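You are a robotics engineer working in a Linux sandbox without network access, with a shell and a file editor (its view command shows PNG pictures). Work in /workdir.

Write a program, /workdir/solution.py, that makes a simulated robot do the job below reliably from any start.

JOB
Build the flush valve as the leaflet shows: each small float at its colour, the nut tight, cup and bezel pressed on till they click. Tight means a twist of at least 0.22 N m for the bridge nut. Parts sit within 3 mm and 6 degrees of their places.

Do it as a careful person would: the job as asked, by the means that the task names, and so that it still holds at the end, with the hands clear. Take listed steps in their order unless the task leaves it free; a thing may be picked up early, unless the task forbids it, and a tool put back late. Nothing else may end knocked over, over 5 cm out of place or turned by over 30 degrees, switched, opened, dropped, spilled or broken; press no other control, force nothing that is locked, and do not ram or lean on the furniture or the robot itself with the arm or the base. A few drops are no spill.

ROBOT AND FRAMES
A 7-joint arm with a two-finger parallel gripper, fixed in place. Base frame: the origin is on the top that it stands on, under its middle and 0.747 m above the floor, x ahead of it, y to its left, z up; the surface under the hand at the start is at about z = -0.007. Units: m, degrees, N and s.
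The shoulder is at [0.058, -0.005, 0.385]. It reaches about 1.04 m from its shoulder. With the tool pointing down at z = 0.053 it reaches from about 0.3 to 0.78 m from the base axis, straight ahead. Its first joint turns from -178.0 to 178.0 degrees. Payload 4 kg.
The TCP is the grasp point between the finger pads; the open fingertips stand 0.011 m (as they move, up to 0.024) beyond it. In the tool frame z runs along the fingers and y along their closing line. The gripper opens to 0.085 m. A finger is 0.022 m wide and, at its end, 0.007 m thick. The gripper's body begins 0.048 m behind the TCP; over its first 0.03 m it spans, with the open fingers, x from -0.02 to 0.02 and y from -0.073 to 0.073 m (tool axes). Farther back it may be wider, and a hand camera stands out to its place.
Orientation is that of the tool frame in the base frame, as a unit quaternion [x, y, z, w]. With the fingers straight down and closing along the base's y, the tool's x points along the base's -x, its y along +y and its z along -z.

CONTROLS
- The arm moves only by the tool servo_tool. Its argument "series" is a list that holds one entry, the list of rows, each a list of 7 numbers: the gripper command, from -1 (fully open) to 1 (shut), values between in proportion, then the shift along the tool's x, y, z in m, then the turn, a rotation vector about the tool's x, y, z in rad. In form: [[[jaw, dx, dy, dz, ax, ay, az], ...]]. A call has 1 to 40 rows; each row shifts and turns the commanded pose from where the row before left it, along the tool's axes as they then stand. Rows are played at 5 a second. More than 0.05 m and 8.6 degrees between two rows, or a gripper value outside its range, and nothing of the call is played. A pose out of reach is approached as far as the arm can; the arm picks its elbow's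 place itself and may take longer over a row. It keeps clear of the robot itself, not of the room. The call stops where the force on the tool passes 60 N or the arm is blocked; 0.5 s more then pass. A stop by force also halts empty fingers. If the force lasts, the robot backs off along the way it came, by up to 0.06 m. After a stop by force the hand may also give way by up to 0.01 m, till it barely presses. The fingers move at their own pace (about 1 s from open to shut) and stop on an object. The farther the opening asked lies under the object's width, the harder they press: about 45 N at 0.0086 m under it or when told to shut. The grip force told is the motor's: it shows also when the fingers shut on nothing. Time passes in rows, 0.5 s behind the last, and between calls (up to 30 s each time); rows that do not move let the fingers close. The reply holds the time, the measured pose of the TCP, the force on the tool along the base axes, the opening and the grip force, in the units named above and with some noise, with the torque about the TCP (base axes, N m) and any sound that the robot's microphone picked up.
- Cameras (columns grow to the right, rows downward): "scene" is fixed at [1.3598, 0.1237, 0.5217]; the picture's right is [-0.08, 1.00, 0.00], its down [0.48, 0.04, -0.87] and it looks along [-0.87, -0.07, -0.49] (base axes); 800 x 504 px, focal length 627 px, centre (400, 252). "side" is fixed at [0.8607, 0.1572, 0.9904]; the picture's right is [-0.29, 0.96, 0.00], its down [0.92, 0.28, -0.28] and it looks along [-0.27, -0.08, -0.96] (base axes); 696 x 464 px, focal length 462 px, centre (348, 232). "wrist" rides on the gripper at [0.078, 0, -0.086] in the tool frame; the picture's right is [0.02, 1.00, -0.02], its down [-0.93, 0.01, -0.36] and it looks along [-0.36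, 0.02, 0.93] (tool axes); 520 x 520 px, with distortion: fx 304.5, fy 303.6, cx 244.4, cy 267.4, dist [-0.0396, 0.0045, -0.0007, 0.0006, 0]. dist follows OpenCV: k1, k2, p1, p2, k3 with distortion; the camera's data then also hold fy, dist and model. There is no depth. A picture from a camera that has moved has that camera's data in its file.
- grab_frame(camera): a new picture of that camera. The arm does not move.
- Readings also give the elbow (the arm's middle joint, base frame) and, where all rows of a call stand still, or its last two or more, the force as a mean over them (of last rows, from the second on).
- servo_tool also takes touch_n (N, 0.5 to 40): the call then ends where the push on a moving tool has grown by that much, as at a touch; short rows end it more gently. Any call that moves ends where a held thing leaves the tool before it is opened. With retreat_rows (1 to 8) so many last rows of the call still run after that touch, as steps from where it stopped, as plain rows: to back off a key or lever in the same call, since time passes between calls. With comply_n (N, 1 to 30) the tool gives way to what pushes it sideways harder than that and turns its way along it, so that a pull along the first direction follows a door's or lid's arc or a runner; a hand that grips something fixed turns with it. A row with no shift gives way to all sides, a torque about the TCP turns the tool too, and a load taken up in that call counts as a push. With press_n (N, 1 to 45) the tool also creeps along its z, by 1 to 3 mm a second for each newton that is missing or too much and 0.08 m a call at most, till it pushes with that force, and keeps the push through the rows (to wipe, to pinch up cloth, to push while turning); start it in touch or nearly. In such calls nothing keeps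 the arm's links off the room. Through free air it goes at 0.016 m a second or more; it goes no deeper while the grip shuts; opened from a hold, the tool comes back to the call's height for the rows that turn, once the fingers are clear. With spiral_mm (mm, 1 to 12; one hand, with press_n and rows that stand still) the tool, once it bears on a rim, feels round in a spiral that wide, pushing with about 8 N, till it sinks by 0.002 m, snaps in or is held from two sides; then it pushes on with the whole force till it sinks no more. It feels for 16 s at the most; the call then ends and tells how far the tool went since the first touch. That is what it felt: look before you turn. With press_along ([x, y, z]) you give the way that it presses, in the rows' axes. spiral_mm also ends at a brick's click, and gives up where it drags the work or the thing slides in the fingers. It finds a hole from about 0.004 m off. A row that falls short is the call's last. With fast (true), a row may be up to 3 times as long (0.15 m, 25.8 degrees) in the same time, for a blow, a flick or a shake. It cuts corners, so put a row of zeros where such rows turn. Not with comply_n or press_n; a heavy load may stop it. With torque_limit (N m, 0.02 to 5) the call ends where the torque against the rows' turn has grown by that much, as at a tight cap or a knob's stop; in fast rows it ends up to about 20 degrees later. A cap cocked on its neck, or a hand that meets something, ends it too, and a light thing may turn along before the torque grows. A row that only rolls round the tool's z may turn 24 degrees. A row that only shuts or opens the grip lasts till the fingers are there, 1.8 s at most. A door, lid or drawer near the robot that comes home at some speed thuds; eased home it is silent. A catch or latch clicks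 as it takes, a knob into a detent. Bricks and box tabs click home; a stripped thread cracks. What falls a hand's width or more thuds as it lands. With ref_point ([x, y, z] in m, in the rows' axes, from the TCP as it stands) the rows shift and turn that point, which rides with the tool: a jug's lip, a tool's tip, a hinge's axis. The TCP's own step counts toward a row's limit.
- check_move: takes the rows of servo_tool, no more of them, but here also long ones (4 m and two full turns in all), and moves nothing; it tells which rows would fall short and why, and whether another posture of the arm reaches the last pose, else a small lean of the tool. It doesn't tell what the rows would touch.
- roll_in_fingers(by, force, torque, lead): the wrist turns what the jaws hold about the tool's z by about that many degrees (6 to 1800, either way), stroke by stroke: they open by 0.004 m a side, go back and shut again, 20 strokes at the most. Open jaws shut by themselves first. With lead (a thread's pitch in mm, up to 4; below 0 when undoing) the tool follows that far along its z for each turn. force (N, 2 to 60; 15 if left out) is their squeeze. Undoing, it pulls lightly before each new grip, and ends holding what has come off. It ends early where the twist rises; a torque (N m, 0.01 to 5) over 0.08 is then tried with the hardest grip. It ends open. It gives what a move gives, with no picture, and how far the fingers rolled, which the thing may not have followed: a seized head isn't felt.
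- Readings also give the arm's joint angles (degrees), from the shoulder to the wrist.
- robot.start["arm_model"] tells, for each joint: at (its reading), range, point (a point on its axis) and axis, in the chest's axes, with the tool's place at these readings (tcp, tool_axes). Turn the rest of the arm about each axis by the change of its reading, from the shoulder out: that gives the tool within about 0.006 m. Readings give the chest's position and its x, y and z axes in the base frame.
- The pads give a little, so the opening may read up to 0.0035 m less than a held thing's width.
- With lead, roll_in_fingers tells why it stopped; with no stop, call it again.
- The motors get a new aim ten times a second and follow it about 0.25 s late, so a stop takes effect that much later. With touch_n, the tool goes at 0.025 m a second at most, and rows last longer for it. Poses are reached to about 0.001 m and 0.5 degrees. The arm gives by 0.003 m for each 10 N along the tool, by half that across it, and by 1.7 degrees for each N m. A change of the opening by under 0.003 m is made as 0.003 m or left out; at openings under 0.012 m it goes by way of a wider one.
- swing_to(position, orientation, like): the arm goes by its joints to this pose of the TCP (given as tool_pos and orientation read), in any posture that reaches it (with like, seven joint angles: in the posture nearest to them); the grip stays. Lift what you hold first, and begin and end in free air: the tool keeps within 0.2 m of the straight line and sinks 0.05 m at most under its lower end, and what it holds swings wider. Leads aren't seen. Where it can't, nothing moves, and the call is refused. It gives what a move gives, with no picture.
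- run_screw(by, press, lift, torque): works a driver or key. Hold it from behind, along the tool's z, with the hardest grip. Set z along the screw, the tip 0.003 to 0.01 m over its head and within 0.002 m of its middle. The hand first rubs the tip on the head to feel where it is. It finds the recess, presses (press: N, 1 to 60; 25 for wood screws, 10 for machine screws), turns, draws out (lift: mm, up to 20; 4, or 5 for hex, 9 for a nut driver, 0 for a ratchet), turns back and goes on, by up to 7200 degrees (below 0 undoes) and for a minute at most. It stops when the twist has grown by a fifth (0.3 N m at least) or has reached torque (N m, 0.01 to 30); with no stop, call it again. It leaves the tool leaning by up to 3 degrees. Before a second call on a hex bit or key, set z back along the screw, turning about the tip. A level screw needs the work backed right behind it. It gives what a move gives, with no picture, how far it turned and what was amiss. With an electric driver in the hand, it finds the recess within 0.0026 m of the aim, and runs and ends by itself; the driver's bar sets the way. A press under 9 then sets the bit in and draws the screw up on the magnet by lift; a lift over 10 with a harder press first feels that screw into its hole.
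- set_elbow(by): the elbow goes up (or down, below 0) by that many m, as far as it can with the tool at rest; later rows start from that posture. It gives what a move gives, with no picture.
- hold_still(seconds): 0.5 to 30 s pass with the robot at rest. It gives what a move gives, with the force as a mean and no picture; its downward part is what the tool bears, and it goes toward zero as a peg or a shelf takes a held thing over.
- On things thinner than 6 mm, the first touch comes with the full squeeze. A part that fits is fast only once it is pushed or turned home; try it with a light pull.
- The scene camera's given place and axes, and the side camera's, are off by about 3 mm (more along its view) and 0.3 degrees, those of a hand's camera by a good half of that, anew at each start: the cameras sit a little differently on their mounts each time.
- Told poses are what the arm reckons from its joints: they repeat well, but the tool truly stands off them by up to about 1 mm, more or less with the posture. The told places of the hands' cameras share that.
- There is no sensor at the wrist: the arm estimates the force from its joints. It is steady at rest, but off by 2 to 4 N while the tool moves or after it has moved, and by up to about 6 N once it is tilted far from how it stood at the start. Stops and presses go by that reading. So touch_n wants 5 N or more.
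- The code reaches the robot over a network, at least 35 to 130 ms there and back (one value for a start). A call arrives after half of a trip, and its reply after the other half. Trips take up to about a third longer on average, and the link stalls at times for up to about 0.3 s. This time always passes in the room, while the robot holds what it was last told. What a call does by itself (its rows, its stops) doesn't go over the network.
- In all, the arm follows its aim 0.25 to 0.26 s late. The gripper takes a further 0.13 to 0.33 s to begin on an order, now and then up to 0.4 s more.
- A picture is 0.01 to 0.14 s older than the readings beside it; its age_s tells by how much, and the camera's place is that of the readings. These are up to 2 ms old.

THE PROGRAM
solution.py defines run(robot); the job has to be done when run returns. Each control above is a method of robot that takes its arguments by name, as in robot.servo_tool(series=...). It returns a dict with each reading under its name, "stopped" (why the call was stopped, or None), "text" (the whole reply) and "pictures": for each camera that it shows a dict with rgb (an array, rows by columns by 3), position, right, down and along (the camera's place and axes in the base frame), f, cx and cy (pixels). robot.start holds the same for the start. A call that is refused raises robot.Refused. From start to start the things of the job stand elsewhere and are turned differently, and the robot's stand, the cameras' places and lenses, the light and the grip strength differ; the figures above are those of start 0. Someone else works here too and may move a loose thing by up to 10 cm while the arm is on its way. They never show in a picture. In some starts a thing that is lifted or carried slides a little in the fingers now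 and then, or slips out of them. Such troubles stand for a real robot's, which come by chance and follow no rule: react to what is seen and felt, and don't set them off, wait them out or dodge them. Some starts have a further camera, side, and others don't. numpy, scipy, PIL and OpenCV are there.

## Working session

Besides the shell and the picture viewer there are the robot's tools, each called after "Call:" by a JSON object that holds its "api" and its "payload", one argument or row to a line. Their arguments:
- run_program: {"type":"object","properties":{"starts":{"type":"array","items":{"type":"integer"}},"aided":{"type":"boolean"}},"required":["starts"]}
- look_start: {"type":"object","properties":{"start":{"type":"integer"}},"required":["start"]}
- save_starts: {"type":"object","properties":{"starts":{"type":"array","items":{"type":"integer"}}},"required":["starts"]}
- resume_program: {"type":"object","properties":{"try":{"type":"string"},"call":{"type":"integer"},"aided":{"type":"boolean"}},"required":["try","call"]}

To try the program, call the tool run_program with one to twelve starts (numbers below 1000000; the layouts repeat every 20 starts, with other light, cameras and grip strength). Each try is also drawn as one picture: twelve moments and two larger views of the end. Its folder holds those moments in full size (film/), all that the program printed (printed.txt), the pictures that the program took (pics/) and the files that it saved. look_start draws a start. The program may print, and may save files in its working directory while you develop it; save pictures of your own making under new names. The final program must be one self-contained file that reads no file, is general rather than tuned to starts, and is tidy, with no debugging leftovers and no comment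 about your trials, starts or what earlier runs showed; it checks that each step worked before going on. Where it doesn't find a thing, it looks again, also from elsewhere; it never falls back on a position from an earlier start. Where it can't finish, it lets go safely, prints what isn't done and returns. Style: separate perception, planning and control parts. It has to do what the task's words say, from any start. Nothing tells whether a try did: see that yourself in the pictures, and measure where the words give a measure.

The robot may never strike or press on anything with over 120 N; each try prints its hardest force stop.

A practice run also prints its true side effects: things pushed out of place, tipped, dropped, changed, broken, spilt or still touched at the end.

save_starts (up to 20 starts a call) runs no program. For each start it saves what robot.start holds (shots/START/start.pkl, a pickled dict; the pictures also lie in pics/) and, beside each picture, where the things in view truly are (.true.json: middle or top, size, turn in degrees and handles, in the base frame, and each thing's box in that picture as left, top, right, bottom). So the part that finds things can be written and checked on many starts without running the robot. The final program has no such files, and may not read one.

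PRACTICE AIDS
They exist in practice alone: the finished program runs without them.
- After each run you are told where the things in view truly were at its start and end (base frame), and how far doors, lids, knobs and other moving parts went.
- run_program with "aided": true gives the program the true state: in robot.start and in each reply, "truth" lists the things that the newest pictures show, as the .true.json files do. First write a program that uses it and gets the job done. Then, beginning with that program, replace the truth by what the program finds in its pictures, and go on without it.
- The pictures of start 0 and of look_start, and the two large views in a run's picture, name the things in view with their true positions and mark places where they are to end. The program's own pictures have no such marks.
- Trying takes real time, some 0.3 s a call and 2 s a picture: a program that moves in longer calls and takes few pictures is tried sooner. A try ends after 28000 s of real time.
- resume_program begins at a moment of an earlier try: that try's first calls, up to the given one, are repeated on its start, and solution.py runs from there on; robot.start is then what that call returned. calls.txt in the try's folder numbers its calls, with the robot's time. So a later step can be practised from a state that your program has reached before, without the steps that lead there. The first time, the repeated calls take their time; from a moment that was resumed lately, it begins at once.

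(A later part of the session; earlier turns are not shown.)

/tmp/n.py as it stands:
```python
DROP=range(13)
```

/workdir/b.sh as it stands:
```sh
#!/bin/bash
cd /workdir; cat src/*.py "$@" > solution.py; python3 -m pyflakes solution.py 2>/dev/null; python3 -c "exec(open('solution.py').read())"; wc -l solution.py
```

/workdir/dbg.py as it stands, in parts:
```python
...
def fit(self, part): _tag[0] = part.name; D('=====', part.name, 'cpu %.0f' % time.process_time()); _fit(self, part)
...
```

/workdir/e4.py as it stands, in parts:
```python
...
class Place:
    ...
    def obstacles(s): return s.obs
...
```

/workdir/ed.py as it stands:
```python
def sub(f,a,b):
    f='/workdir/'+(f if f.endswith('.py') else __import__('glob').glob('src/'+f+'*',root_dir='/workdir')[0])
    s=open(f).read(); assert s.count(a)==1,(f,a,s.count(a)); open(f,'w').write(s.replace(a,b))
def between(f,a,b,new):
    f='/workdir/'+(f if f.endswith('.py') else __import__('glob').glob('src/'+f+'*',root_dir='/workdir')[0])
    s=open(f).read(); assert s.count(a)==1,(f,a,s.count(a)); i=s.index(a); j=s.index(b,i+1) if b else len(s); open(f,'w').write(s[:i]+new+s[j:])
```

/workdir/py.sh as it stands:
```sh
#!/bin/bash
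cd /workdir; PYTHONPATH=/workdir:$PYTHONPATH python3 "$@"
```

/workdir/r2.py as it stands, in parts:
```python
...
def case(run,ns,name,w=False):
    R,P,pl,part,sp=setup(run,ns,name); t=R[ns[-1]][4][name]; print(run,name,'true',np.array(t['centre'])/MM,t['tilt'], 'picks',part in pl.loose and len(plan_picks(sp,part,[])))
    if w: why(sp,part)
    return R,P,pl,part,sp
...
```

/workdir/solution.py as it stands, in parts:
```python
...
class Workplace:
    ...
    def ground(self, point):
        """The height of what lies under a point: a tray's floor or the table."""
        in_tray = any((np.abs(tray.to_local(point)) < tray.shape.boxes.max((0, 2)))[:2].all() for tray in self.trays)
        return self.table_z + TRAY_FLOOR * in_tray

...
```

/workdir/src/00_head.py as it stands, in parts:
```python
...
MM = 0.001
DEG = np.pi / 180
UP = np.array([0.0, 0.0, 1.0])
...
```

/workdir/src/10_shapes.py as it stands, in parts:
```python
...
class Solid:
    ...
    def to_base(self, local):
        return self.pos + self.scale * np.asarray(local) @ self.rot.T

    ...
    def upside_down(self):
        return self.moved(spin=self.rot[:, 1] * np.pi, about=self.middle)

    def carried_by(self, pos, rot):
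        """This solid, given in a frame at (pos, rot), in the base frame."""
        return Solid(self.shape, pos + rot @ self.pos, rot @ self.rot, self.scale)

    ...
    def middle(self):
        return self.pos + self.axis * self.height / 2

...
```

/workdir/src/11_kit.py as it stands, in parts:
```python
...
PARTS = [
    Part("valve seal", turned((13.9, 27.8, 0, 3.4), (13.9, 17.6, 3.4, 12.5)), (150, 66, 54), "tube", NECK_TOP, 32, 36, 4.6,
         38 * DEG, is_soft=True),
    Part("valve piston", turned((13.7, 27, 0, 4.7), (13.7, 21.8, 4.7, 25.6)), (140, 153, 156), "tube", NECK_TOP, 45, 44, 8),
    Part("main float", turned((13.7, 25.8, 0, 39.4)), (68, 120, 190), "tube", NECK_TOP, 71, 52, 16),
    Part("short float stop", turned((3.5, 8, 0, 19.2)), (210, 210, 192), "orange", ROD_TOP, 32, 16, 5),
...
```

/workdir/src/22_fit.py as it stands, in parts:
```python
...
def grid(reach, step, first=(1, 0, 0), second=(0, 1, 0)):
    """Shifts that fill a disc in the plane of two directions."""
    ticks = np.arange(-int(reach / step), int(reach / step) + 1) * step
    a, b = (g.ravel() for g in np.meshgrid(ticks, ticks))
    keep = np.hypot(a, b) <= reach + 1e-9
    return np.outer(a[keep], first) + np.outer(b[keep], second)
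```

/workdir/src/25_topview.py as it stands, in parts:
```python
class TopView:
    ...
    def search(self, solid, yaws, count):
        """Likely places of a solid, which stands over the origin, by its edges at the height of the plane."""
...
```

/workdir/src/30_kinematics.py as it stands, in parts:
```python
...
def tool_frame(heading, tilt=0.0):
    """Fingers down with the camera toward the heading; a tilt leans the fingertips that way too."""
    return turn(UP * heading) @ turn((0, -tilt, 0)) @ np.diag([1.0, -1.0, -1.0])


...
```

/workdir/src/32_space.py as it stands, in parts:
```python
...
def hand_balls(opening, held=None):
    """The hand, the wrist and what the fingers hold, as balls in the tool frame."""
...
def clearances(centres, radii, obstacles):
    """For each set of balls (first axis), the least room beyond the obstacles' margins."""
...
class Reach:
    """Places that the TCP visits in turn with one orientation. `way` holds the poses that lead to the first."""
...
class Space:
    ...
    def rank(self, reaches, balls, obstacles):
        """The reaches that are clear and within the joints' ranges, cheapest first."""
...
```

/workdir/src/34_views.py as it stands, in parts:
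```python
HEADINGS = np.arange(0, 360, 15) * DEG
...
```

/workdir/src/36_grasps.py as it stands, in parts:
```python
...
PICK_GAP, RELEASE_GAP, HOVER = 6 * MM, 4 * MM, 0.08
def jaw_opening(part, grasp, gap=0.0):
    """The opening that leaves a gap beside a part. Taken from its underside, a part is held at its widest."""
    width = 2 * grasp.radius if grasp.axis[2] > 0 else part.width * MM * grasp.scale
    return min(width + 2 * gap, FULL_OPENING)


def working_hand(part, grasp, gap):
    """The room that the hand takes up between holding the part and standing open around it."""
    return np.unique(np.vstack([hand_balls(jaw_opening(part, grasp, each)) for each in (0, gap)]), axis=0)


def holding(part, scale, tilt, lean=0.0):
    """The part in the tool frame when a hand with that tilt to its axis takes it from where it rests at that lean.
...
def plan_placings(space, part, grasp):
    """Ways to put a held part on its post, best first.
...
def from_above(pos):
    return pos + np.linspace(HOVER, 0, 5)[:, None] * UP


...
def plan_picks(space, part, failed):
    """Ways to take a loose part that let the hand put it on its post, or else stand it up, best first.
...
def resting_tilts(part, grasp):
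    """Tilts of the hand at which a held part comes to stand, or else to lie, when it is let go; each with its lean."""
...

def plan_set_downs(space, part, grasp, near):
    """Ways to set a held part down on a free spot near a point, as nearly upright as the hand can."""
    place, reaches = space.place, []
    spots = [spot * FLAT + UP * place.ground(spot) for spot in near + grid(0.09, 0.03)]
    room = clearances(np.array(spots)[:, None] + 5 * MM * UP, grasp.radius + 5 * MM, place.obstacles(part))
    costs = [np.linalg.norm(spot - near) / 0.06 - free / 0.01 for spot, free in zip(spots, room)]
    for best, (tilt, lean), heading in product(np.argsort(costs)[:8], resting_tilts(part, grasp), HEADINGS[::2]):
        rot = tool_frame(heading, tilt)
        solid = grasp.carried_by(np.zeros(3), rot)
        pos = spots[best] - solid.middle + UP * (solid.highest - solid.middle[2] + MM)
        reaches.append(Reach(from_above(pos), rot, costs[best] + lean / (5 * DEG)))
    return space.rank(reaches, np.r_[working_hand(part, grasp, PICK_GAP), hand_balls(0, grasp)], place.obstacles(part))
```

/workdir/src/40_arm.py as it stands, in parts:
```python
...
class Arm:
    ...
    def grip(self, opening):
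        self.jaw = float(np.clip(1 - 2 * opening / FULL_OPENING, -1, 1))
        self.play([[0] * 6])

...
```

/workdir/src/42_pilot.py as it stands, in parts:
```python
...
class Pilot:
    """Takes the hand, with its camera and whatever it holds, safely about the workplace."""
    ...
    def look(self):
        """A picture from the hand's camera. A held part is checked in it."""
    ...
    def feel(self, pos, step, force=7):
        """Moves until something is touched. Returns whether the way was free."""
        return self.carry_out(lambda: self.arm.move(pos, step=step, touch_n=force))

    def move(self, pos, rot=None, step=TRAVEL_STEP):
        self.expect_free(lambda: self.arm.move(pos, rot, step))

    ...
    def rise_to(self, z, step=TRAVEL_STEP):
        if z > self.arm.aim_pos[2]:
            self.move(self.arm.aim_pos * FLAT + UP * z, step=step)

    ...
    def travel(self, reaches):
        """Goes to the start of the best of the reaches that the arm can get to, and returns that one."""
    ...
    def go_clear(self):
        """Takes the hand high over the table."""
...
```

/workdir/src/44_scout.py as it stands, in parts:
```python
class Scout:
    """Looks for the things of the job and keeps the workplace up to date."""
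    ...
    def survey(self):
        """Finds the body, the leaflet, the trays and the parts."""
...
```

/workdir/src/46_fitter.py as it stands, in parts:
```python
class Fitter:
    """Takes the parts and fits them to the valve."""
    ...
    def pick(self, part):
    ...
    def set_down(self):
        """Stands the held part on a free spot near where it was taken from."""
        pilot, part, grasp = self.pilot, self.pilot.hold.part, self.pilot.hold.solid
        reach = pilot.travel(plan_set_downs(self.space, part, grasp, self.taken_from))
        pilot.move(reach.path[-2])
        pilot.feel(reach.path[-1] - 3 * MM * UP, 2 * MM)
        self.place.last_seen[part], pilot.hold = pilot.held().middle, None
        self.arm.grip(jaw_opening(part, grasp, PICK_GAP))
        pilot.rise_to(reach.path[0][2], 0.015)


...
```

```bash
cd /workdir && cat src/26_find.py; cat r1.py r2.py xdrop.py dbg.py
```

```text
FOUND, BODY_SHOWN, STILL_THERE = 0.62, 0.55, 0.45
REACH_AREA = (-0.35, -1.05), (1.1, 1.05)
WIDE_REACHES = (6, 5, 4, 3, 2, 1.5)
FIXED_CAMERA_ERROR = 18 * MM


def half_turn(step):
    return np.arange(0, 180, step) * DEG


def colour_doubt(solid, colour, pictures, others=()):
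    """How much (from 0 up) the solid's colour in the pictures speaks against its being the thing of that colour."""
    core = solid.to_base(solid.shape.core())
    seen = np.vstack([picture.colours(picture.project(core[picture.shows(core, others)])) for picture in pictures])
    angle = np.arccos(min(unit(np.median(seen, 0) + 8) @ unit(np.add(colour, 8.0)), 1)) if len(seen) else 0.0
    return max(angle - 13 * DEG, angle / 20) / (20 * DEG)


def share_in_view(solid, pictures, others=()):
    core = solid.to_base(solid.shape.core())
    return max(picture.shows(core, others, border=8).mean() for picture in pictures)


def refine(solid, pictures, others=(), across=2 * MM, height=0.5 * MM, lean=0.0, growth=0.0, reaches=(4, 3, 2, 1.5)):
    """The solid moved to where the pictures show it, within the given freedoms, and the fit."""
    yaw = 3 * DEG if len(solid.shape.boxes) or abs(solid.axis[2]) < 0.9 else 0.0

    def place(values, _=None):
        return solid.moved(values[:3], values[3:6], solid.middle, values[6])

    fit = fit_edges(place, [across, across, height, lean, lean, yaw, growth], pictures, others, reaches)
    return place(fit.values), fit


def likeness(part, solid, pictures, others=()):
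    """How well (up to 1) the pictures show the part at the solid's place; each of them may be a little off."""
    fits = [refine(solid, [picture], others, 0.5 * MM, 0.0, reaches=(2, 1.5))[1] for picture in pictures]
    support = sum(fit.support * fit.shown for fit in fits) / max(sum(fit.shown for fit in fits), 1)
    return support - colour_doubt(solid, part.colour, pictures, others)


def best_shift(solid, pictures, shifts, others=()):
    return solid.moved(shifts[sum(edge_scores(solid, picture, shifts, others) for picture in pictures).argmax()])


def paper_contrast(picture, poses, border, outward, margin):
    """For each pose (x, y, yaw) of a border, how much whiter the picture is just inside it than just outside."""
    whiteness = np.log(cv2.morphologyEx(picture.smooth.min(-1), cv2.MORPH_CLOSE, np.ones((11, 11))) + 10)
    margin = margin if picture.hand else max(margin, FIXED_CAMERA_ERROR)
    shifts, rots = (poses * FLAT)[:, None], turns_about(UP, -poses[:, 2])
    inner, outer = (picture.project((border + side * margin * outward) @ rots + shifts) for side in (-1, 1))
    steps = np.clip((sample(whiteness, inner) - sample(whiteness, outer)) / 0.3, -1, 1) - 0.3
    return (steps * sample(picture.clear, inner) * sample(picture.clear, outer)).mean(1)


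def find_leaflet(pictures, table_z):
    """The sloping leaflet, or None. The best of many poses are narrowed down to where its border shows."""
    sheet = Solid(LEAFLET, UP * (table_z + 2 * MM), turn((LEAFLET_SLOPE, 0, 0)))
    (left, right), (bottom, top), _ = LEAFLET.boxes[0]
    corners = sheet.to_base([(left, bottom, 0), (right, bottom, 0), (right, top, 0), (left, top, 0)])
    sides = [(a + (b - a) / 8, b + (a - b) / 8) for a, b in zip(corners, np.roll(corners, -1, 0))]
    border, tangents = segments(sides, 0.05)
    outward = np.cross(tangents, sheet.axis)
    poses = np.vstack([grid(0.8, 0.04) + (0.3, 0, yaw) for yaw in np.arange(0, 360, 10) * DEG])
    nudges = np.vstack([grid(1, 0.5) + UP * yaw for yaw in np.linspace(-4, 4, 5)])
    for margin in np.array([40, 25, 16, 10, 7, 5]) * MM:
        scores = sum(paper_contrast(picture, poses, border, outward, margin) for picture in pictures)
        best = poses[np.argsort(-scores)[:150]]
        poses = (best[:, None] + margin * nudges).reshape(-1, 3)
    return sheet.moved(best[0] * FLAT, best[0] * UP) if scores.max() > 0.2 else None


def find_trays(view, yaws, count):
    """Likely trays in a view at the height of their rims, each with its score."""
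    def sides(yaw, half_gap, half_length):
        ends = [[(side * x, -half_length, 0), (side * x, half_length, 0)] for side in (-1, 1) for x in (half_gap, half_gap - 4 * MM)]
        return view.match(*segments(np.array(ends) @ turn(-UP * yaw), view.cell))

    widths, lengths = (np.arange(low, high, view.cell) for low, high in TRAY_HALF_SIZES)
    scores, sizes = [], []
    for yaw in yaws:
        long = np.array([sides(yaw, width, lengths[0] - 0.01) for width in widths])
        short = np.array([sides(yaw + np.pi / 2, length, widths[0] - 0.01) for length in lengths])
        scores.append((long.max(0) + short.max(0)) / 2)
        sizes.append(np.uint8([long.argmax(0), short.argmax(0)]))
    trays = []
    for point, layer, score in view.peaks(scores, count, 2 * widths[0]):
        width, length = sizes[layer][(..., *view.cell_of(point))]
        rim = tray_rim(widths[width], lengths[length])
        trays.append((Solid(rim, point - UP * TRAY_RIM, turn(UP * yaws[layer])), score))
    return trays


def find_body(pictures, place, area):
    """The valve's body, or None. When it is first found, its size and the table's height are measured too."""
    known = place.body is not None
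    view = TopView(pictures, area, place.table_z + PLATE.height, 3 * MM)
    guesses = [guess for scale in ([place.scale] if known else [0.93, 0.98, 1.03, 1.08])
               for guess in view.search(Solid(PLATE, UP * place.table_z, scale=scale), half_turn(4), 4)]
    guesses.sort(key=lambda guess: colour_doubt(guess[0], PLATE_COLOUR, pictures) - guess[1])
    best, best_support = None, BODY_SHOWN if known else STILL_THERE
    for plate, _ in guesses[:4]:
        body = replace(plate, shape=BODY)
        if known and body.rot[:, 0] @ place.body.rot[:, 0] < 0:
            body = body.moved(spin=UP * np.pi)
        fitted, freedom = place.with_body(body).valve()[1:], {} if known else {"height": 5 * MM, "growth": 0.03}
        body = best_shift(body, pictures, grid(6 * MM, MM), fitted)
        body, fit = refine(body, pictures, fitted, 4 * MM, reaches=WIDE_REACHES, **freedom)
        if fit.support > best_support:
            best, best_support = body, fit.support
    return best


def read_marks(body, picture):
    """How much redder the mark at the body's +x end is than the one at its -x end; 0 where they don't show."""
    xs, zs = (ticks.ravel() for ticks in np.meshgrid(np.linspace(-5, 5, 5), np.linspace(21, 27, 4)))
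    side, redness = np.sign(body.to_local(picture.eye)[1]), []
    for end in (-ROD_OFFSET, ROD_OFFSET):
        patch = body.to_base(np.c_[end + xs, 0 * xs + 12 * side, zs] * MM)
        if not picture.shows(patch).all():
            return 0.0
        red, green, _ = picture.colours(picture.project(patch)).mean(0)
        redness.append((red - green) / (red + green))
    return redness[1] - redness[0]


def rest_poses(part, scale, fallen):
    """How a part may rest over the origin: the solid, the height of its clearest edges and the yaws to try."""
    upright = Solid(part.shape, np.zeros(3), scale=scale)
    poses = [(upright, upright.height, [0.0] if part.is_round else half_turn(4))]
    if fallen and part.is_round:
        lying = upright.moved(UP * upright.radius - upright.middle, (0, np.pi / 2, 0), upright.middle)
        poses.append((lying, upright.radius, half_turn(10)))
        if not part.fits_either_way_up:
            poses.append((lying, upright.radius, half_turn(10) + np.pi))
            poses.append((upright.upside_down(), upright.height, [0.0]))
    return poses


def propped(guess, pictures, others):
    """Places near a guess where the part may lean or lie on something."""
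    shifts, starts = grid(7 * MM, MM), []
    for spin, lift in product(grid(30 * DEG, 15 * DEG), (0, 8 * MM)):
        solid = guess.moved(spin=spin, about=guess.middle)
        solid = solid.moved(UP * (solid.highest - guess.highest + lift))
        scores = sum(edge_scores(solid, picture, shifts) for picture in pictures)
        starts.append((scores.max(), solid.moved(shifts[scores.argmax()])))
    starts.sort(key=lambda start: -start[0])
    return [refine(solid, pictures, others, 3 * MM, 4 * MM, 8 * DEG, reaches=WIDE_REACHES)[0] for _, solid in starts[:3]]


def part_sightings(part, pictures, place, area, others, fallen):
    """Places in the area where the part seems to rest, each with its merit."""
    level = place.table_z + TRAY_FLOOR / 2
    count, least_score = (8, 0.2) if fallen else (3, 0.45)
    for pose, height, yaws in rest_poses(part, place.scale, fallen):
        view = TopView(pictures, area, level + height, 1.2 * MM)
        for guess, score in view.search(pose.moved(UP * level), yaws, count):
            guess = guess.moved(UP * (place.ground(guess.middle) - level))
            if score < least_score or colour_doubt(guess, part.colour, pictures) > 0.4:
                continue
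            if any(overlap(guess.moved(UP * fallen * 10 * MM), other) for other in others):
                continue
            solid, fit = refine(best_shift(guess, pictures, grid(4 * MM, 0.8 * MM), others), pictures, others)
            leaning = propped(guess, pictures, others) if fallen and fit.support < 0.75 else []
            for each in (solid, *leaning):
                if share_in_view(each, pictures, others) > 0.5:
                    yield likeness(part, each, pictures, others) - 0.08 * (each is not solid), each


def overlap(solid, other):
    """Whether two things can't both be where they are said to be."""
    return other.distance(np.linspace(solid.pos, solid.top, 7)[1:-1]).min() < 1.5 * MM


def update_parts(place, pictures, area, parts, fallen=()):
    """Brings the places of the loose parts up to date; those in `fallen` are looked for on any face."""
    confirmed = {}
    for part, solid in list(place.loose.items()):
        others = place.valve() + [other for other in place.loose.values() if other is not solid]
        if share_in_view(solid, pictures, others) > 0.8:
            solid, _ = refine(solid, pictures, others, height=0.2 * MM)
            if likeness(part, solid, pictures, others) > STILL_THERE:
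                confirmed[part] = solid
            else:
                place.last_seen[part] = place.loose.pop(part).middle
    others = place.valve() + list(confirmed.values())
    sightings = [(*sighting, part) for part in parts if part not in confirmed
                 for sighting in part_sightings(part, pictures, place, area, others, part in fallen)]
    for merit, solid, part in sorted(sightings, key=lambda sighting: -sighting[0]):
        if merit > FOUND and part not in confirmed and not any(overlap(solid, other) for other in confirmed.values()):
            confirmed[part] = solid
    place.loose.update(confirmed)
    return confirmed


def measure_body(place, pictures):
    """The body where nearby pictures show it, and the fit.

    The camera is known best near the fingers, so a small turn of the whole view about them is fitted along.
    """
    def placed(values):
        return place.body.moved(values[:3], UP * values[3])

    def seen(values, picture):
        return placed(values).moved(spin=values[4:], about=picture.hand.pos)

    fit = fit_edges(seen, [2 * MM, 2 * MM, 0.3 * MM, 1.5 * DEG] + [0.05 * DEG] * 3, pictures, place.valve()[1:], WIDE_REACHES)
    return placed(fit.values), fit


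def gauge_body(body, pictures):
    """The body with its size and height, and the turn about the TCP (tool frame) with which the camera shows it."""
    def placed(values):
        return body.moved(values[:3], UP * values[3], growth=values[4])

    def seen(values, picture):
        return placed(values).moved(spin=picture.hand.rot @ values[5:], about=picture.hand.pos)

    pictures = [picture for picture in pictures if share_in_view(body, [picture]) > 0.5
                and refine(body, [picture], across=0.5 * MM)[1].support > BODY_SHOWN]
    fit = fit_edges(seen, [2 * MM] * 3 + [DEG, 0.01] + [0.15 * DEG] * 3, pictures, reaches=WIDE_REACHES)
    return placed(fit.values), fit.values[5:]


def find_on_post(part, pictures, place):
    """The part where it sits on its post, be that at its seat or stuck higher up, and the fit."""
    place.move_body(measure_body(place, pictures)[0])
    others = [place.seat(other) for other in place.fitted if other is not part] + [place.body]
    heights = np.arange(part.seat, part.entry + 3, 2.0)
    scores = [sum(edge_scores(place.seat(part, height), picture, grid(1.6 * MM, 0.8 * MM), others) for picture in pictures).max()
              for height in heights]
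    found = [refine(place.seat(part), pictures, others, MM, MM, 0.5 * DEG)]
    for height in heights[np.argsort(scores)[-3:]]:
        solid, fit = refine(place.seat(part, height), pictures, others, 2 * MM, 3 * MM, 6 * DEG, reaches=WIDE_REACHES * 2)
        found.append((solid, replace(fit, support=0.85 * fit.support)))
    return max(found, key=lambda each: each[1].support)


def is_seated(solid, seat, run):
    return -4 * MM < solid.pos[2] - seat.pos[2] < (3 + run) * MM and solid.lean < 5 * DEG
from hv import *
import hv,time
np.set_printoptions(precision=1,suppress=True)
def setup(run,ns,name):
    R=load(run); P=[mk(R[n]) for n in ns]; pl=place_of(R[ns[-1]][6]); part=NAME[name]
    sp=Space(Kinematics(pickle.load(open(hv.RUN+'/start.pkl','rb'))),pl)
    spot=np.mean([p.eye for p in P],0); t=time.time()
    update_parts(pl,P,around(spot,0.22),[p for p in PARTS if p not in pl.fitted],fallen=[part]); print('update %.1fs'%(time.time()-t))
    return R,P,pl,part,sp
def why(sp,part):
    pl=sp.place; solid=pl.loose[part]; print('middle',solid.middle/MM,'lean %.0f'%(solid.lean/DEG),'axis bearing %.0f'%(bearing(solid.axis)/DEG))
    for cost,grasp in grasp_choices(part,solid):
        poses=[tool_pose(grasp,e) for e in spun(part,solid,flips=solid.lean>45*DEG)]
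        paths=np.array([from_above(p) for p,r in poses]); rots=np.array([r for p,r in poses])
        room=sp.room(paths,rots[:,None],working_hand(part,grasp,2*MM),pick_obstacles(pl,part))
        slack=np.min([sp.kinematics.best_slack(paths[:,s],rots) for s in range(5)],0)
        pp=plan_placings(sp,part,grasp); sd=plan_set_downs(sp,part,grasp,solid.middle)
        print('grasp tilt %.0f'%(np.arctan2(grasp.axis[0],-grasp.axis[2])/DEG),'above table',(room>-1).sum(),'room',(room>0).sum(),'reach',(slack>LEAST_SLACK).sum(),'both',((room>0)&(slack>LEAST_SLACK)).sum(),'placings',len(pp),pp and round(pp[0].cost,1),'setdowns',len(sd),sd and round(sd[0].cost,1))
if __name__=='__main__':
    R,P,pl,part,sp=setup('034_start51',[132,134],'valve piston'); print(R[134][4]['valve piston']); why(sp,part)
    R,P,pl,part,sp=setup('034_start50',[282,284],'long float stop'); why(sp,part)
from r1 import *
G=update_parts.__globals__; _ps=G['part_sightings']
def ps(part,*a):
    r=list(_ps(part,*a))
    if a[-1]: print('  ',[('%.2f'%m,(s.middle/MM).round(),round(s.lean/DEG)) for m,s in sorted(r,key=lambda x:-x[0])[:5]],len(r))
    return r
G['part_sightings']=ps
def case(run,ns,name,w=False):
    R,P,pl,part,sp=setup(run,ns,name); t=R[ns[-1]][4][name]; print(run,name,'true',np.array(t['centre'])/MM,t['tilt'], 'picks',part in pl.loose and len(plan_picks(sp,part,[])))
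    if w: why(sp,part)
    return R,P,pl,part,sp
if __name__=='__main__':
    case('034_start49',[92,94],'valve piston')
    case('027_start7',[2,4],'valve seal'); case('027_start7',[6,8],'valve seal')
    case('034_start51',[132,134],'valve piston'); case('034_start50',[282,284],'long float stop'); case('034_start52',[208,210],'short float stop'); case('034_start52',[102,104],'valve piston')
_put = Fitter.put; _dropped = set(); _rng = [None]
def put(self, part):
    if part not in _dropped and PARTS.index(part) in DROP:
        _dropped.add(part); arm = self.arm
        _rng[0] = _rng[0] or np.random.default_rng(int(self.place.scale * 1e6) % 100000)
        rng = _rng[0]; p0, r0, jaw = arm.aim_pos, arm.aim_rot, arm.jaw
        tilt = np.arcsin(r0[2, 0])
        rot = turn(r0[:, 1] * rng.uniform(15, 50) * DEG * (1 if tilt < 5 * DEG else -1)) @ r0
        if abs(np.arcsin(rot[2, 0])) > 52 * DEG: rot = r0 @ rot.T @ r0
        arm.move(p0 - UP * rng.uniform(0.0, 0.03), rot); arm.grip(FULL_OPENING); arm.jaw = jaw; arm.play([[0] * 6]); arm.move(p0, r0)
        try: self.pilot.look()
        finally:
            t = TRUTH[part.name]; print('DROP', part.name, 'tilt', t['tilt'], 'moved %.0f' % (level_distance(t['centre'], self.taken_from) / MM), _n[0])
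    return _put(self, part)
Fitter.put = put
_fit3 = Fitter.fit
def fit3(self, part):
    try: _fit3(self, part)
    except StepFailed as e:
        print('GAVE UP', part.name, e)
        if self.pilot.hold: self.set_down()
        if part not in self.place.fitted: self.place.fitted.append(part)
        raise
Fitter.fit = fit3

import pickle, time, traceback
np.set_printoptions(precision=2, suppress=True, linewidth=200)
_log = open('log.txt', 'w'); _n = [0]; TRUTH = {}; _tag = ['']; _pl = [None]
def D(*a): print(*a, file=_log, flush=True)
_call = Arm.call
def call(self, control, **k):
    try: r = _call(self, control, **k); _n[0] += 1
    except self.robot.Refused as e: D('  REFUSED', control, e); raise
    extra = ','.join('%s=%s' % (a, b) for a, b in k.items() if a not in ('series', 'position', 'orientation', 'like'))
    st = (r['stopped'] or '').replace('the force on the tool changed by as much as was asked', 'TOUCH')[:90]
    D('  #%d' % _n[0], control[:5], extra, 'p', (self.pos / MM).round(1), 'e', ((self.pos - self.aim_pos) / MM).round(1), 'F', self.force, 'Mz', r['moment'][2], 'w %.1f/%.0f' % (self.opening / MM, self.squeeze), st, r.get('heard') or '')
    if self.let_go and _pl[0].hold: print('LETGO', _tag[0], _n[0])
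    if r.get('heard') and r['heard'] != 'snap': print('HEARD', r['heard'], _n[0])
    return r
Arm.call = call
def frame(self, camera):
    r = self.robot.grab_frame(camera=camera); _n[0] += 1
    TRUTH.update({t['name']: t for t in r.get('truth') or []})
    who = [f.name for f in traceback.extract_stack() if f.name in ('overview', 'study_body', 'study_tray', 'search', 'follow_body', 'pick', 'close_on', 'put', 'insert', 'withdraw', 'approach', 'view_post')]
    tag = (who[-1] if who else '') + ' ' + _tag[0]
    with open('pics.pkl', 'ab') as f: pickle.dump((_n[0], camera, r['pictures'][camera], self.opening, dict(TRUTH), tag, state()), f)
    D('  #%d' % _n[0], 'picture', tag, 't=%.0f' % self.reply['time_s'])
    return r['pictures'][camera]
Arm.frame = frame
def state():
    P = _pl[0]; pl = P.place; so = lambda s: s and (s.pos, s.rot, s.scale)
    return dict(table_z=pl.table_z, scale=pl.scale, body=so(pl.body), posts=dict(pl.posts), loose={p.name: so(s) for p, s in pl.loose.items()}, fitted=[p.name for p in pl.fitted],
                trays=[(t.shape.boxes.max((0, 2))[:2], t.pos, t.rot) for t in pl.trays], leaflet=[so(o.solid) for o in pl.fixtures[1:]], mount=(P.mount.eye, P.mount.axes),
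                hold=P.hold and (P.hold.part.name, so(P.hold.solid), so(P.hold.looks), P.hold.support), joints=P.arm.joints, arm=(P.arm.pos, P.arm.rot), told=mean_pose(P.mount.told))
def wrapf(owner, name, after):
    f = owner[name] if isinstance(owner, dict) else getattr(owner, name)
    def g(*a, **k):
        pre = a[0].solid if name == 'follow' else None
        r = f(*a, **k); after(r, *a, **({'pre': pre} if pre else {})); return r
    owner.__setitem__(name, g) if isinstance(owner, dict) else setattr(owner, name, g)
def terr(name, s):
    t = TRUTH.get(name); return '' if not t else 'TRUE d%s tilt %s' % (((np.array(t['centre']) - s.middle) / MM).round(1), t['tilt'])
G = globals(); _mb = measure_body
wrapf(Pilot, '__init__', lambda r, s, robot: (_pl.__setitem__(0, s), pickle.dump(robot.start, open('start.pkl', 'wb'))))
wrapf(Pilot, 'travel', lambda r, s, R: D('travel n=%d cost %.1f tilt %.0f gap %.0f q' % (len(R), r.cost, np.degrees(np.arcsin(r.rot[2, 0])), r.gap / MM), np.degrees(s.arm.joints).round()))
wrapf(Pilot, 'change_posture', lambda r, *a: print('SWING', _n[0]))
wrapf(Fitter, 'push_down', lambda r, *a: print('PUSH', _n[0]))
wrapf(Fitter, 'drag_clear', lambda r, *a: print('DRAG', _n[0]))
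wrapf(Scout, 'survey', lambda r, s: (D('survey scale %.3f z %.1f' % (s.place.scale, s.place.table_z / MM), s.place.posts), (len(s.place.loose), len(s.place.trays), len(s.place.fixtures)) != (13, 2, 2) and print('SURVEY', len(s.place.loose), len(s.place.trays), len(s.place.fixtures))))
wrapf(G, 'measure_body', lambda r, pl, P: D('body', len(P), (r[1].values[:3] / MM), (r[1].values[3:] / DEG), 'sup %.2f' % r[1].support))
wrapf(G, 'find_on_post', lambda r, part, P, pl: D('on post', part.name, (r[0].pos - pl.seat(part).pos) / MM, 'lean %.1f sup %.2f' % (r[0].lean / DEG, r[1].support), terr(part.name, pl.seat(part))))
wrapf(G, 'update_parts', lambda r, pl, *a: D('parts seen', len(r), 'known', len(pl.loose), 'missing', [p.name for p in a[2] if p not in pl.loose], [(p.name, terr(p.name, s)) for p, s in r.items() if p.name in TRUTH and np.linalg.norm(TRUTH[p.name]['centre'] - s.middle) > 0.004]))
wrapf(Hold, 'follow', lambda r, h, P, pre: D('hold', r, 'sup %.2f/%.2f' % (h.fit(h.looks, P, 0.1)[1], h.support), '' if pre is h.solid else 'SLID %s %.1f' % ((h.solid.middle - pre.middle) @ pre.rot / MM, turn_vector(h.solid.rot @ pre.rot.T)[1] / DEG), terr(h.part.name, h.solid.carried_by(P.hand.pos, P.hand.rot))))
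wrapf(Pilot, 'feel', lambda r, s, *a: s.hold and D('felt', r, 'part at', (s.place.body.to_local(s.held().pos) / MM).round(1)))
def _lr(P, s, *a):
    v = share_in_view(s.place.body, [P], s.place.valve()[1:])
    if v > 0.1: D('bodyinview %.2f' % v, 'sup %.2f shown %.0f' % (lambda f: (f.support, f.shown))(_mb(s.place, [P])[1]))
wrapf(Scout, 'look_round', _lr)
_fit = Fitter.fit
def fit(self, part): _tag[0] = part.name; D('=====', part.name, 'cpu %.0f' % time.process_time()); _fit(self, part)
Fitter.fit = fit
_init = StepFailed.__init__
StepFailed.__init__ = lambda s, m: (D('FAILED', m), _init(s, m + ' #%d' % _n[0]))[0]
```

```bash
cd /workdir && cat ed.py xn.py sm.sh lg.sh && cat src/10_shapes.py src/28_hold.py
```

```text
def sub(f,a,b):
    f='/workdir/'+(f if f.endswith('.py') else __import__('glob').glob('src/'+f+'*',root_dir='/workdir')[0])
    s=open(f).read(); assert s.count(a)==1,(f,a,s.count(a)); open(f,'w').write(s.replace(a,b))
def between(f,a,b,new):
    f='/workdir/'+(f if f.endswith('.py') else __import__('glob').glob('src/'+f+'*',root_dir='/workdir')[0])
    s=open(f).read(); assert s.count(a)==1,(f,a,s.count(a)); i=s.index(a); j=s.index(b,i+1) if b else len(s); open(f,'w').write(s[:i]+new+s[j:])
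_fit2 = Fitter.fit
def fit2(self, part):
    if PARTS.index(part) >= NPARTS: raise StepFailed('test over')
    _fit2(self, part)
Fitter.fit = fit2
#!/bin/bash
for r in "$@"; do echo -n "$r"; grep -E "=====|^body |^on post|^hold|^felt|snap|roll_|FAILED" runs/$r/log.txt | sed -E 's/ +/ /g; s/ \]/]/' | awk '/=====/{printf "\n%s: ", $2" "$3; next} /^body/{printf "b%s ", $NF; next} /^hold/{printf "h%s%s ", $4, ($5=="SLID"?"SLID":""); next} /^felt/{printf "[%s %s ", substr($2,1,1), $NF; next} /snap/{printf "SNAP %s ", $3; next} /roll_/{printf "ROLL "; next} /FAILED/{printf "FAIL "; next} /^on post/{for(i=1;i<=NF;i++) if($i=="sup") printf "P%s(%s %s) ", $(i+1), $(i-3), $(i-1)}' | sed -E 's/([^0-9])0\./\1./g'; echo; done
#!/bin/bash
# lg.sh run from to
sed -n "/$2/,/$3/p" runs/$1/log.txt | sed -E 's/stopped in row ([0-9]+): the force on the tool changed by as much as was asked[^|]*/TOUCH\1/g; s/np.float64//g; s/, .press_along.: \[[^]]*\]//; s/  +/ /g; s/\[ /[/g' | cut -c1-${4:-260}


# ======================================================================================================
# Models
# ======================================================================================================

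class Shape:
    """A union of upright tubes and of boxes, given in millimetres at the kit's nominal size.

    tubes: (x, y, bore radius, outer radius, bottom, top) and boxes: (x0, x1, y0, y1, z0, z1); a seventh
    number rounds the top edge. circles: (x, y, z, radius) and lines: (start, end) are further edges.
    """

    def __init__(self, tubes=(), boxes=(), circles=(), lines=()):
        tubes, boxes = (np.array([(*row, 0)[:7] for row in rows], float).reshape(-1, 7) * MM for rows in (tubes, boxes))
        self.tubes, self.boxes = tubes[:, :6], boxes[:, :6].reshape(-1, 3, 2)
        rings = [(*circle, 0) for circle in np.array(circles, float).reshape(-1, 4) * MM]
        self.columns = np.array([*self.tubes, *((x, y, 0, r, z, z) for x, y, z, r, _ in rings)]).reshape(-1, 6)
        for x, y, bore, outer, bottom, top, rounding in tubes:
            rings += [(x, y, top, outer, rounding), (x, y, bottom, outer, 0)]
            rings += [(x, y, z, bore, 0) for z in (top, bottom) if bore > 0]
        self.rings = [ring for ring in rings if rings.count(ring) == 1]
        self.lines = [(start, end, 0) for start, end in np.array(lines, float).reshape(-1, 2, 3) * MM]
        for x0, x1, y0, y1, z0, z1, rounding in boxes:
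            corners = [(x0, y0), (x1, y0), (x1, y1), (x0, y1)]
            for a, b in zip(corners, corners[1:] + corners[:1]):
                self.lines += [(np.array([*a, z1]), np.array([*b, z1]), rounding),
                               (np.array([*a, z0]), np.array([*b, z0]), 0)]
        self.height = max([*self.columns[:, 5], *self.boxes[:, 2, 1]], default=0.0)
        self.radius = max([*self.tubes[:, 3], *np.hypot(self.boxes[:, 0, 1], self.boxes[:, 1, 1])], default=0.0)
        spans = [*self.boxes, *([(x - r, x + r), (y - r, y + r), (bottom, top)] for x, y, _, r, bottom, top in self.columns)]
        self.corners = np.array([corner for span in spans for corner in product(*span)])

    def outline(self, eye):
        """Points on the edges that show from `eye`, their tangents and the number of the edge of each."""
        edges = []
        for x, y, z, r, rounding in self.rings:
            angles = np.linspace(0, 2 * np.pi, int(np.clip(r / MM * 5, 20, 72)), endpoint=False)
            cos, sin, zero = np.cos(angles), np.sin(angles), 0 * angles
            edges.append((np.stack([x + r * cos, y + r * sin, z + zero], 1), np.stack([-sin, cos, zero], 1), rounding))
        lines = list(self.lines)
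        for x, y, _, r, bottom, top in self.tubes:
            away = level_distance(eye, (x, y))
            for side in (-1, 1) if away > 1.2 * r else ():
                angle = bearing(eye[:2] - (x, y)) + side * np.arccos(r / away)
                foot = np.array([x + r * np.cos(angle), y + r * np.sin(angle), 0])
                lines.append((foot + bottom * UP, foot + top * UP, 0))
        for start, end, rounding in lines:
            count = int(np.clip(np.linalg.norm(end - start) / (1.5 * MM), 3, 36))
            share = (np.arange(count)[:, None] + 1) / (count + 1)
            edges.append((start + share * (end - start), np.tile(unit(end - start), (count, 1)), rounding))
        points, tangents = np.vstack([edge[0] for edge in edges]), np.vstack([edge[1] for edge in edges])
        numbers = np.repeat(np.arange(len(edges)), [len(edge[0]) for edge in edges])
        rounding = np.array([edge[2] for edge in edges])[numbers]
        seen = ~self.hides(points, eye, -0.15 * MM) & ~self.hides(points + unit(eye - points) * MM, eye, -0.01 * MM)
        # A rounded edge shows only on the far side, where the line of sight grazes it.
        outward, grazed = np.cross(tangents, UP), unit(np.cross(tangents, eye - points))
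        seen &= (rounding == 0) | (grazed[:, 2] > 0)
        points = points + rounding[:, None] * (grazed - outward - UP)
        return points[seen], tangents[seen], numbers[seen]

    def core(self):
        """Points within the material; wherever they show in a picture, it has the shape's colour."""
        angles = np.linspace(0, 2 * np.pi, 16, endpoint=False)
        ring = np.c_[np.cos(angles), np.sin(angles), 0 * angles]
        return np.vstack([(x, y, top - MM) + ring * (bore + outer) / 2 for x, y, bore, outer, _, top in self.tubes]
                         + [box[:, 1] * (0.8 * ring + UP) for box in self.boxes])

    def hides(self, points, eye, grow):
        """Whether the shape, grown by a margin, lies between each point and the eye."""
        rays = eye - points
        rays = np.where(np.abs(rays) < 1e-9, 1e-9, rays)
        hidden = np.zeros(len(points), bool)
        for x, y, bore, outer, bottom, top in self.tubes:
            spans = (np.array([bottom - grow, top + grow]) - points[:, 2:]) / rays[:, 2:]
            first, last = np.maximum(spans.min(1), 0), np.minimum(spans.max(1), 1)
            start, slope = points[:, :2] - (x, y), rays[:, :2]
            nearest = np.clip(-(start * slope).sum(1) / (slope * slope).sum(1), first, last)
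            near, a, b = (np.linalg.norm(start + slope * t[:, None], axis=1) for t in (nearest, first, last))
            hidden |= (first < last) & (near < outer + grow) & ((np.maximum(a, b) > bore - grow) | (bore == 0))
        for box in self.boxes:
            spans = (box + (-grow, grow) - points[:, :, None]) / rays[:, :, None]
            hidden |= np.maximum(spans.min(2).max(1), 0) < np.minimum(spans.max(2).min(1), 1)
        return hidden

    def distance(self, points):
        """Distance of points from the shape with its bores filled; below zero inside."""
        px, py, pz = along = np.ascontiguousarray(points.T)
        overs = [np.array([np.sqrt((px - x) ** 2 + (py - y) ** 2) - outer, np.maximum(bottom - pz, pz - top)])
                 for x, y, _, outer, bottom, top in self.columns]
        overs += [np.maximum(box[:, :1] - along, along - box[:, 1:]) for box in self.boxes]
        return np.min([np.sqrt((np.maximum(over, 0) ** 2).sum(0)) + np.minimum(over.max(0), 0) for over in overs], 0)


@dataclass
class Solid:
    """A shape at a place: `pos` is the middle of its underside."""
    shape: Shape
    pos: np.ndarray
    rot: np.ndarray = field(default_factory=lambda: np.eye(3))
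    scale: float = 1.0

    def to_base(self, local):
        return self.pos + self.scale * np.asarray(local) @ self.rot.T

    def to_local(self, points):
        return (points - self.pos) @ self.rot / self.scale

    def hides(self, points, eye):
        return self.shape.hides(self.to_local(points), self.to_local(eye), 1.2 * MM)

    def distance(self, points):
        return self.scale * self.shape.distance(self.to_local(points))

    def bounds(self, margin):
        corners = self.to_base(self.shape.corners)
        return corners.min(0) - margin, corners.max(0) + margin

    def moved(self, shift=(0, 0, 0), spin=(0, 0, 0), about=None, growth=0.0):
        about = self.pos if about is None else about
        rot = turn(spin)
        return Solid(self.shape, about + shift + rot @ (self.pos - about), rot @ self.rot, self.scale + growth)

    def upside_down(self):
        return self.moved(spin=self.rot[:, 1] * np.pi, about=self.middle)

    def carried_by(self, pos, rot):
        """This solid, given in a frame at (pos, rot), in the base frame."""
        return Solid(self.shape, pos + rot @ self.pos, rot @ self.rot, self.scale)

    def seen_from(self, pos, rot):
        """This solid in the frame at (pos, rot)."""
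        return Solid(self.shape, rot.T @ (self.pos - pos), rot.T @ self.rot, self.scale)

    @property
    def height(self):
        return self.scale * self.shape.height

    @property
    def radius(self):
        return self.scale * self.shape.radius

    @property
    def axis(self):
        return self.rot[:, 2]

    @property
    def middle(self):
        return self.pos + self.axis * self.height / 2

    @property
    def top(self):
        return self.pos + self.axis * self.height

    @property
    def lean(self):
        """The angle between the axis and the vertical."""
        return float(np.arccos(np.clip(self.axis[2], -1, 1)))

    @property
    def highest(self):
        return self.middle[2] + abs(self.axis[2]) * self.height / 2 + np.sin(self.lean) * self.radius

    @property
    def yaw(self):
        return bearing(self.rot[:, 0])


class Hold:
    """A part between the pads. `solid` is its place in the tool frame, kept up to date if it slides.

    A fit in the hand alone is a little off, so `looks` keeps such a fit and only a clear change of it counts.
    """

    def __init__(self, part, solid, picture):
        self.part, self.solid = part, solid.seen_from(picture.hand.pos, picture.hand.rot)
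        self.looks, self.support = self.fit(self.solid, picture, 0.5)

    @staticmethod
    def fit(guess, picture, freedom):
        """The guess slid and swung between the pads to where the picture shows it, and its support."""
        def slid(values):
            return guess.moved(values[:3], (0, values[3], 0), guess.middle)

        fit = fit_edges(lambda values, _: slid(values).carried_by(picture.hand.pos, picture.hand.rot),
                        np.array([MM, 0.05 * MM, MM, DEG]) * freedom, [picture], reaches=(3, 2, 1.5, 1.5))
        return slid(fit.values), fit.support

    def slides(self, picture):
        """Places that the part may have slid to, each with its merit; the farther, the less likely."""
        hand = picture.hand
        shifts = grid(14 * MM, 0.7 * MM, hand.rot[:, 0], hand.rot[:, 2])
        for swing in np.arange(-24, 25, 4) * DEG:
            guess = self.looks.moved(spin=(0, swing, 0), about=self.looks.middle).carried_by(hand.pos, hand.rot)
            scores = edge_scores(guess, picture, shifts) - 8 * np.linalg.norm(shifts, axis=1)
            for start in {scores.argmax(), len(shifts) // 2}:
                looks, support = self.fit(guess.moved(shifts[start]).seen_from(hand.pos, hand.rot), picture, 0.5)
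                shift = looks.middle - self.looks.middle
                merit = support - 20 * np.linalg.norm(shift) - 0.4 * np.sqrt(abs(swing))
                yield merit, shift, turn_vector(looks.rot @ self.looks.rot.T)

    def trim(self, picture):
        """Follows a slight creep across the line of sight, in a picture with nothing close behind the part."""
        hand = picture.hand
        across = unit(np.cross((0, 1, 0), self.looks.middle - hand.to_local(picture.eye)))
        picture = copy.copy(picture)
        picture.held = None
        fit = fit_edges(lambda values, _: self.looks.moved(values * across).carried_by(hand.pos, hand.rot),
                        [0.5 * MM], [picture], reaches=(3, 2, 1.5))
        self.solid, self.looks = self.solid.moved(fit.values * across), self.looks.moved(fit.values * across)

    def follow(self, picture):
        """Follows the part if it has slid. Returns whether it is still in the hand."""
        _, support = self.fit(self.looks, picture, 0.1)
        if support < 0.85 * self.support:
            merit, shift, swing = max(self.slides(picture), key=lambda slide: slide[0])
            if merit > support + 0.08:
                support = merit
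                self.solid, self.looks = (solid.moved(shift, swing, solid.middle) for solid in (self.solid, self.looks))
        shown = self.looks.carried_by(picture.hand.pos, picture.hand.rot)
        return support - colour_doubt(shown, self.part.colour, [picture]) > 0.25 * self.support
```

```bash
cd /workdir && cat > /tmp/e.py <<'EOF'
from ed import *
between('36','def plan_set_downs(', None, '''def plan_set_downs(space, part, grasp, near):
    """Ways to set a held part down as nearly upright as the hand can, where it is easy to take again.

    That is on a tray or near a point, with ample room round it and neither close to the robot nor far from it.
    """
    place, reaches = space.place, []
    spots = np.vstack([near + grid(0.06, 0.03)] + [tray.to_base(grid(0.09, 0.03)) for tray in place.trays])
    spots[:, 2] = [place.ground(spot) for spot in spots]
    room = clearances(spots[:, None] + 5 * MM * UP, grasp.radius + 0.025, place.obstacles(part))
    costs = np.abs(np.hypot(*spots.T[:2]) - space.EASY_RADIUS) / 0.06 - room / 0.01
    for best, (tilt, lean), heading in product(np.argsort(costs)[:8], resting_tilts(part, grasp), HEADINGS[::2]):
        rot = tool_frame(heading, tilt)
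        solid = grasp.carried_by(np.zeros(3), rot)
        pos = spots[best] - solid.middle + UP * (solid.highest - solid.middle[2] + MM)
        reaches.append(Reach(from_above(pos), rot, costs[best] + lean / (5 * DEG)))
    return space.rank(reaches, np.r_[working_hand(part, grasp, PICK_GAP), hand_balls(0, grasp)], place.obstacles(part))
''')
sub('46','"""Stands the held part on a free spot near where it was taken from."""','"""Stands the held part on a free spot."""')
EOF
./py.sh /tmp/e.py
cat > /tmp/t.py <<'EOF'
from r2 import *
for run,ns,name in (('034_start49',[92,94],'valve piston'),('034_start52',[102,104],'valve piston'),('034_start52',[208,210],'short float stop'),('027_start7',[2,4],'valve seal')):
    R,P,pl,part,sp=case(run,ns,name)
    g=holding(part,pl.scale,60*DEG,90*DEG)
    sd=plan_set_downs(sp,part,g,pl.loose[part].middle)
    print([( (r.path[-1]/MM).round(), round(r.cost,1)) for r in sd[:3]],len(sd),[ (t.pos/MM).round() for t in pl.trays])
EOF
./b.sh; ./py.sh /tmp/t.py
```

```text
2079 solution.py
   [('0.79', array([263., 305.,  17.]), 14), ('0.79', array([263., 305.,  17.]), 14), ('0.78', array([263., 305.,  17.]), 14), ('0.60', array([263., 305.,  17.]), 166), ('0.42', array([264., 309.,   9.]), 0)] 93
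update 21.2s
034_start49 valve piston true [264. 306.  16.] 15 picks 612
[(array([330., 296.,  26.]), np.float64(1.3)), (array([330., 296.,  26.]), np.float64(1.3)), (array([328., 289.,  26.]), np.float64(1.7))] 299 [array([348., 260.,  -8.]), array([ 730., -150.,   -8.])]
   [('0.81', array([729., -52.,  19.]), 13), ('0.80', array([729., -52.,  19.]), 13), ('0.80', array([729., -52.,  19.]), 13), ('0.60', array([ 796., -252.,   38.]), 68), ('0.59', array([ 824., -223.,   30.]), 68)] 77
update 14.8s
034_start52 valve piston true [729. -53.  19.] 14 picks 266
[(array([770., -70.,  31.]), np.float64(3.9)), (array([770., -70.,  31.]), np.float64(3.9)), (array([770., -69.,  32.]), np.float64(4.9))] 59 [array([382., 208.,  -3.]), array([ 762., -148.,   -3.])]
   [('0.86', array([814., -61.,   9.]), 90), ('0.50', array([813., -61.,  10.]), 31), ('0.49', array([813., -61.,  10.]), 31), ('0.49', array([814., -61.,  10.]), 25), ('0.49', array([814., -61.,  10.]), 25)] 9
update 3.3s
034_start52 short float stop true [814. -61.   9.] 90 picks 20
[(array([347., 244.,  23.]), np.float64(2.0)), (array([347., 244.,  23.]), np.float64(2.0)), (array([767., -64.,  23.]), np.float64(2.3))] 127 [array([382., 208.,  -3.]), array([ 762., -148.,   -3.])]
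   [('0.76', array([405., 223.,   8.]), 22), ('0.76', array([405., 223.,   8.]), 22), ('0.76', array([405., 223.,   8.]), 22), ('0.54', array([405., 223.,   7.]), 157), ('0.51', array([406., 225.,   0.]), 180)] 48
update 11.9s
027_start7 valve seal true [405. 225.   6.] 23 picks 4
[(array([521.,  31.,  27.]), np.float64(3.6)), (array([535.,  30.,  24.]), np.float64(3.6)), (array([535.,  30.,  24.]), np.float64(3.6))] 29 [array([438.,  52.,  -5.]), array([468., 582.,  -5.])]
```

```bash
cd /workdir && cat > xflip.py <<'EOF'
def run(robot):
    pilot = Pilot(robot); scout = Scout(pilot); fitter = Fitter(pilot, scout); place, arm, space = pilot.place, pilot.arm, pilot.space
    scout.survey()
    class Done(Exception): pass
    _put = Fitter.put
    def put(self, part):
        if plan_placings(space, part, pilot.hold.solid):
            self.set_down(); raise Done()
        _put(self, part)
    Fitter.put = put
    for k in FLIP:
        part = PARTS[k]; _tag[0] = part.name
        try:
            if part not in place.loose and not scout.search(part): print('no', part.name); continue
            real = place.loose[part]; place.loose[part] = real.upside_down()
            picks = plan_picks(space, part, [])
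            if not picks:
                place.loose[part] = real; fitter.pick(part); fitter.set_down(); scout.search(part)
                real = place.loose[part]; place.loose[part] = real.upside_down(); picks = plan_picks(space, part, [])
            if not picks: print('cannot flip', part.name); place.loose[part] = real; continue
            reach = pilot.travel(picks); arm.grip(jaw_opening(part, reach.grasp, reach.gap)); pilot.feel(reach.path[-1], 4 * MM, 9)
            arm.grip(jaw_opening(part, reach.grasp) - (4 if part.is_soft else 9) * MM); pilot.rise_to(reach.path[0][2]); del place.loose[part]
            down = pilot.travel(plan_set_downs(space, part, reach.grasp, real.middle)); pilot.move(down.path[-2]); pilot.feel(down.path[-1] - 3 * MM * UP, 2 * MM)
            place.last_seen[part] = arm.pos; arm.grip(jaw_opening(part, reach.grasp, PICK_GAP)); pilot.rise_to(down.path[0][2], 0.015); pilot.look()
            print('FLIPPED', part.name, 'tilt', TRUTH[part.name]['tilt'], _n[0])
            fitter.fit(part)
        except Done:
            pilot.look(); print('RECOVERED', part.name, 'tilt', TRUTH[part.name]['tilt'], _n[0])
        except StepFailed as e:
            print('GAVE UP', part.name, e)
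            if part in place.fitted: place.fitted.remove(part)
            if pilot.hold: fitter.set_down()
    pilot.go_clear()
EOF
echo "FLIP=[0,12,9,1]" > /tmp/n.py; ./b.sh dbg.py xflip.py /tmp/n.py
```

```text
2172 solution.py
```

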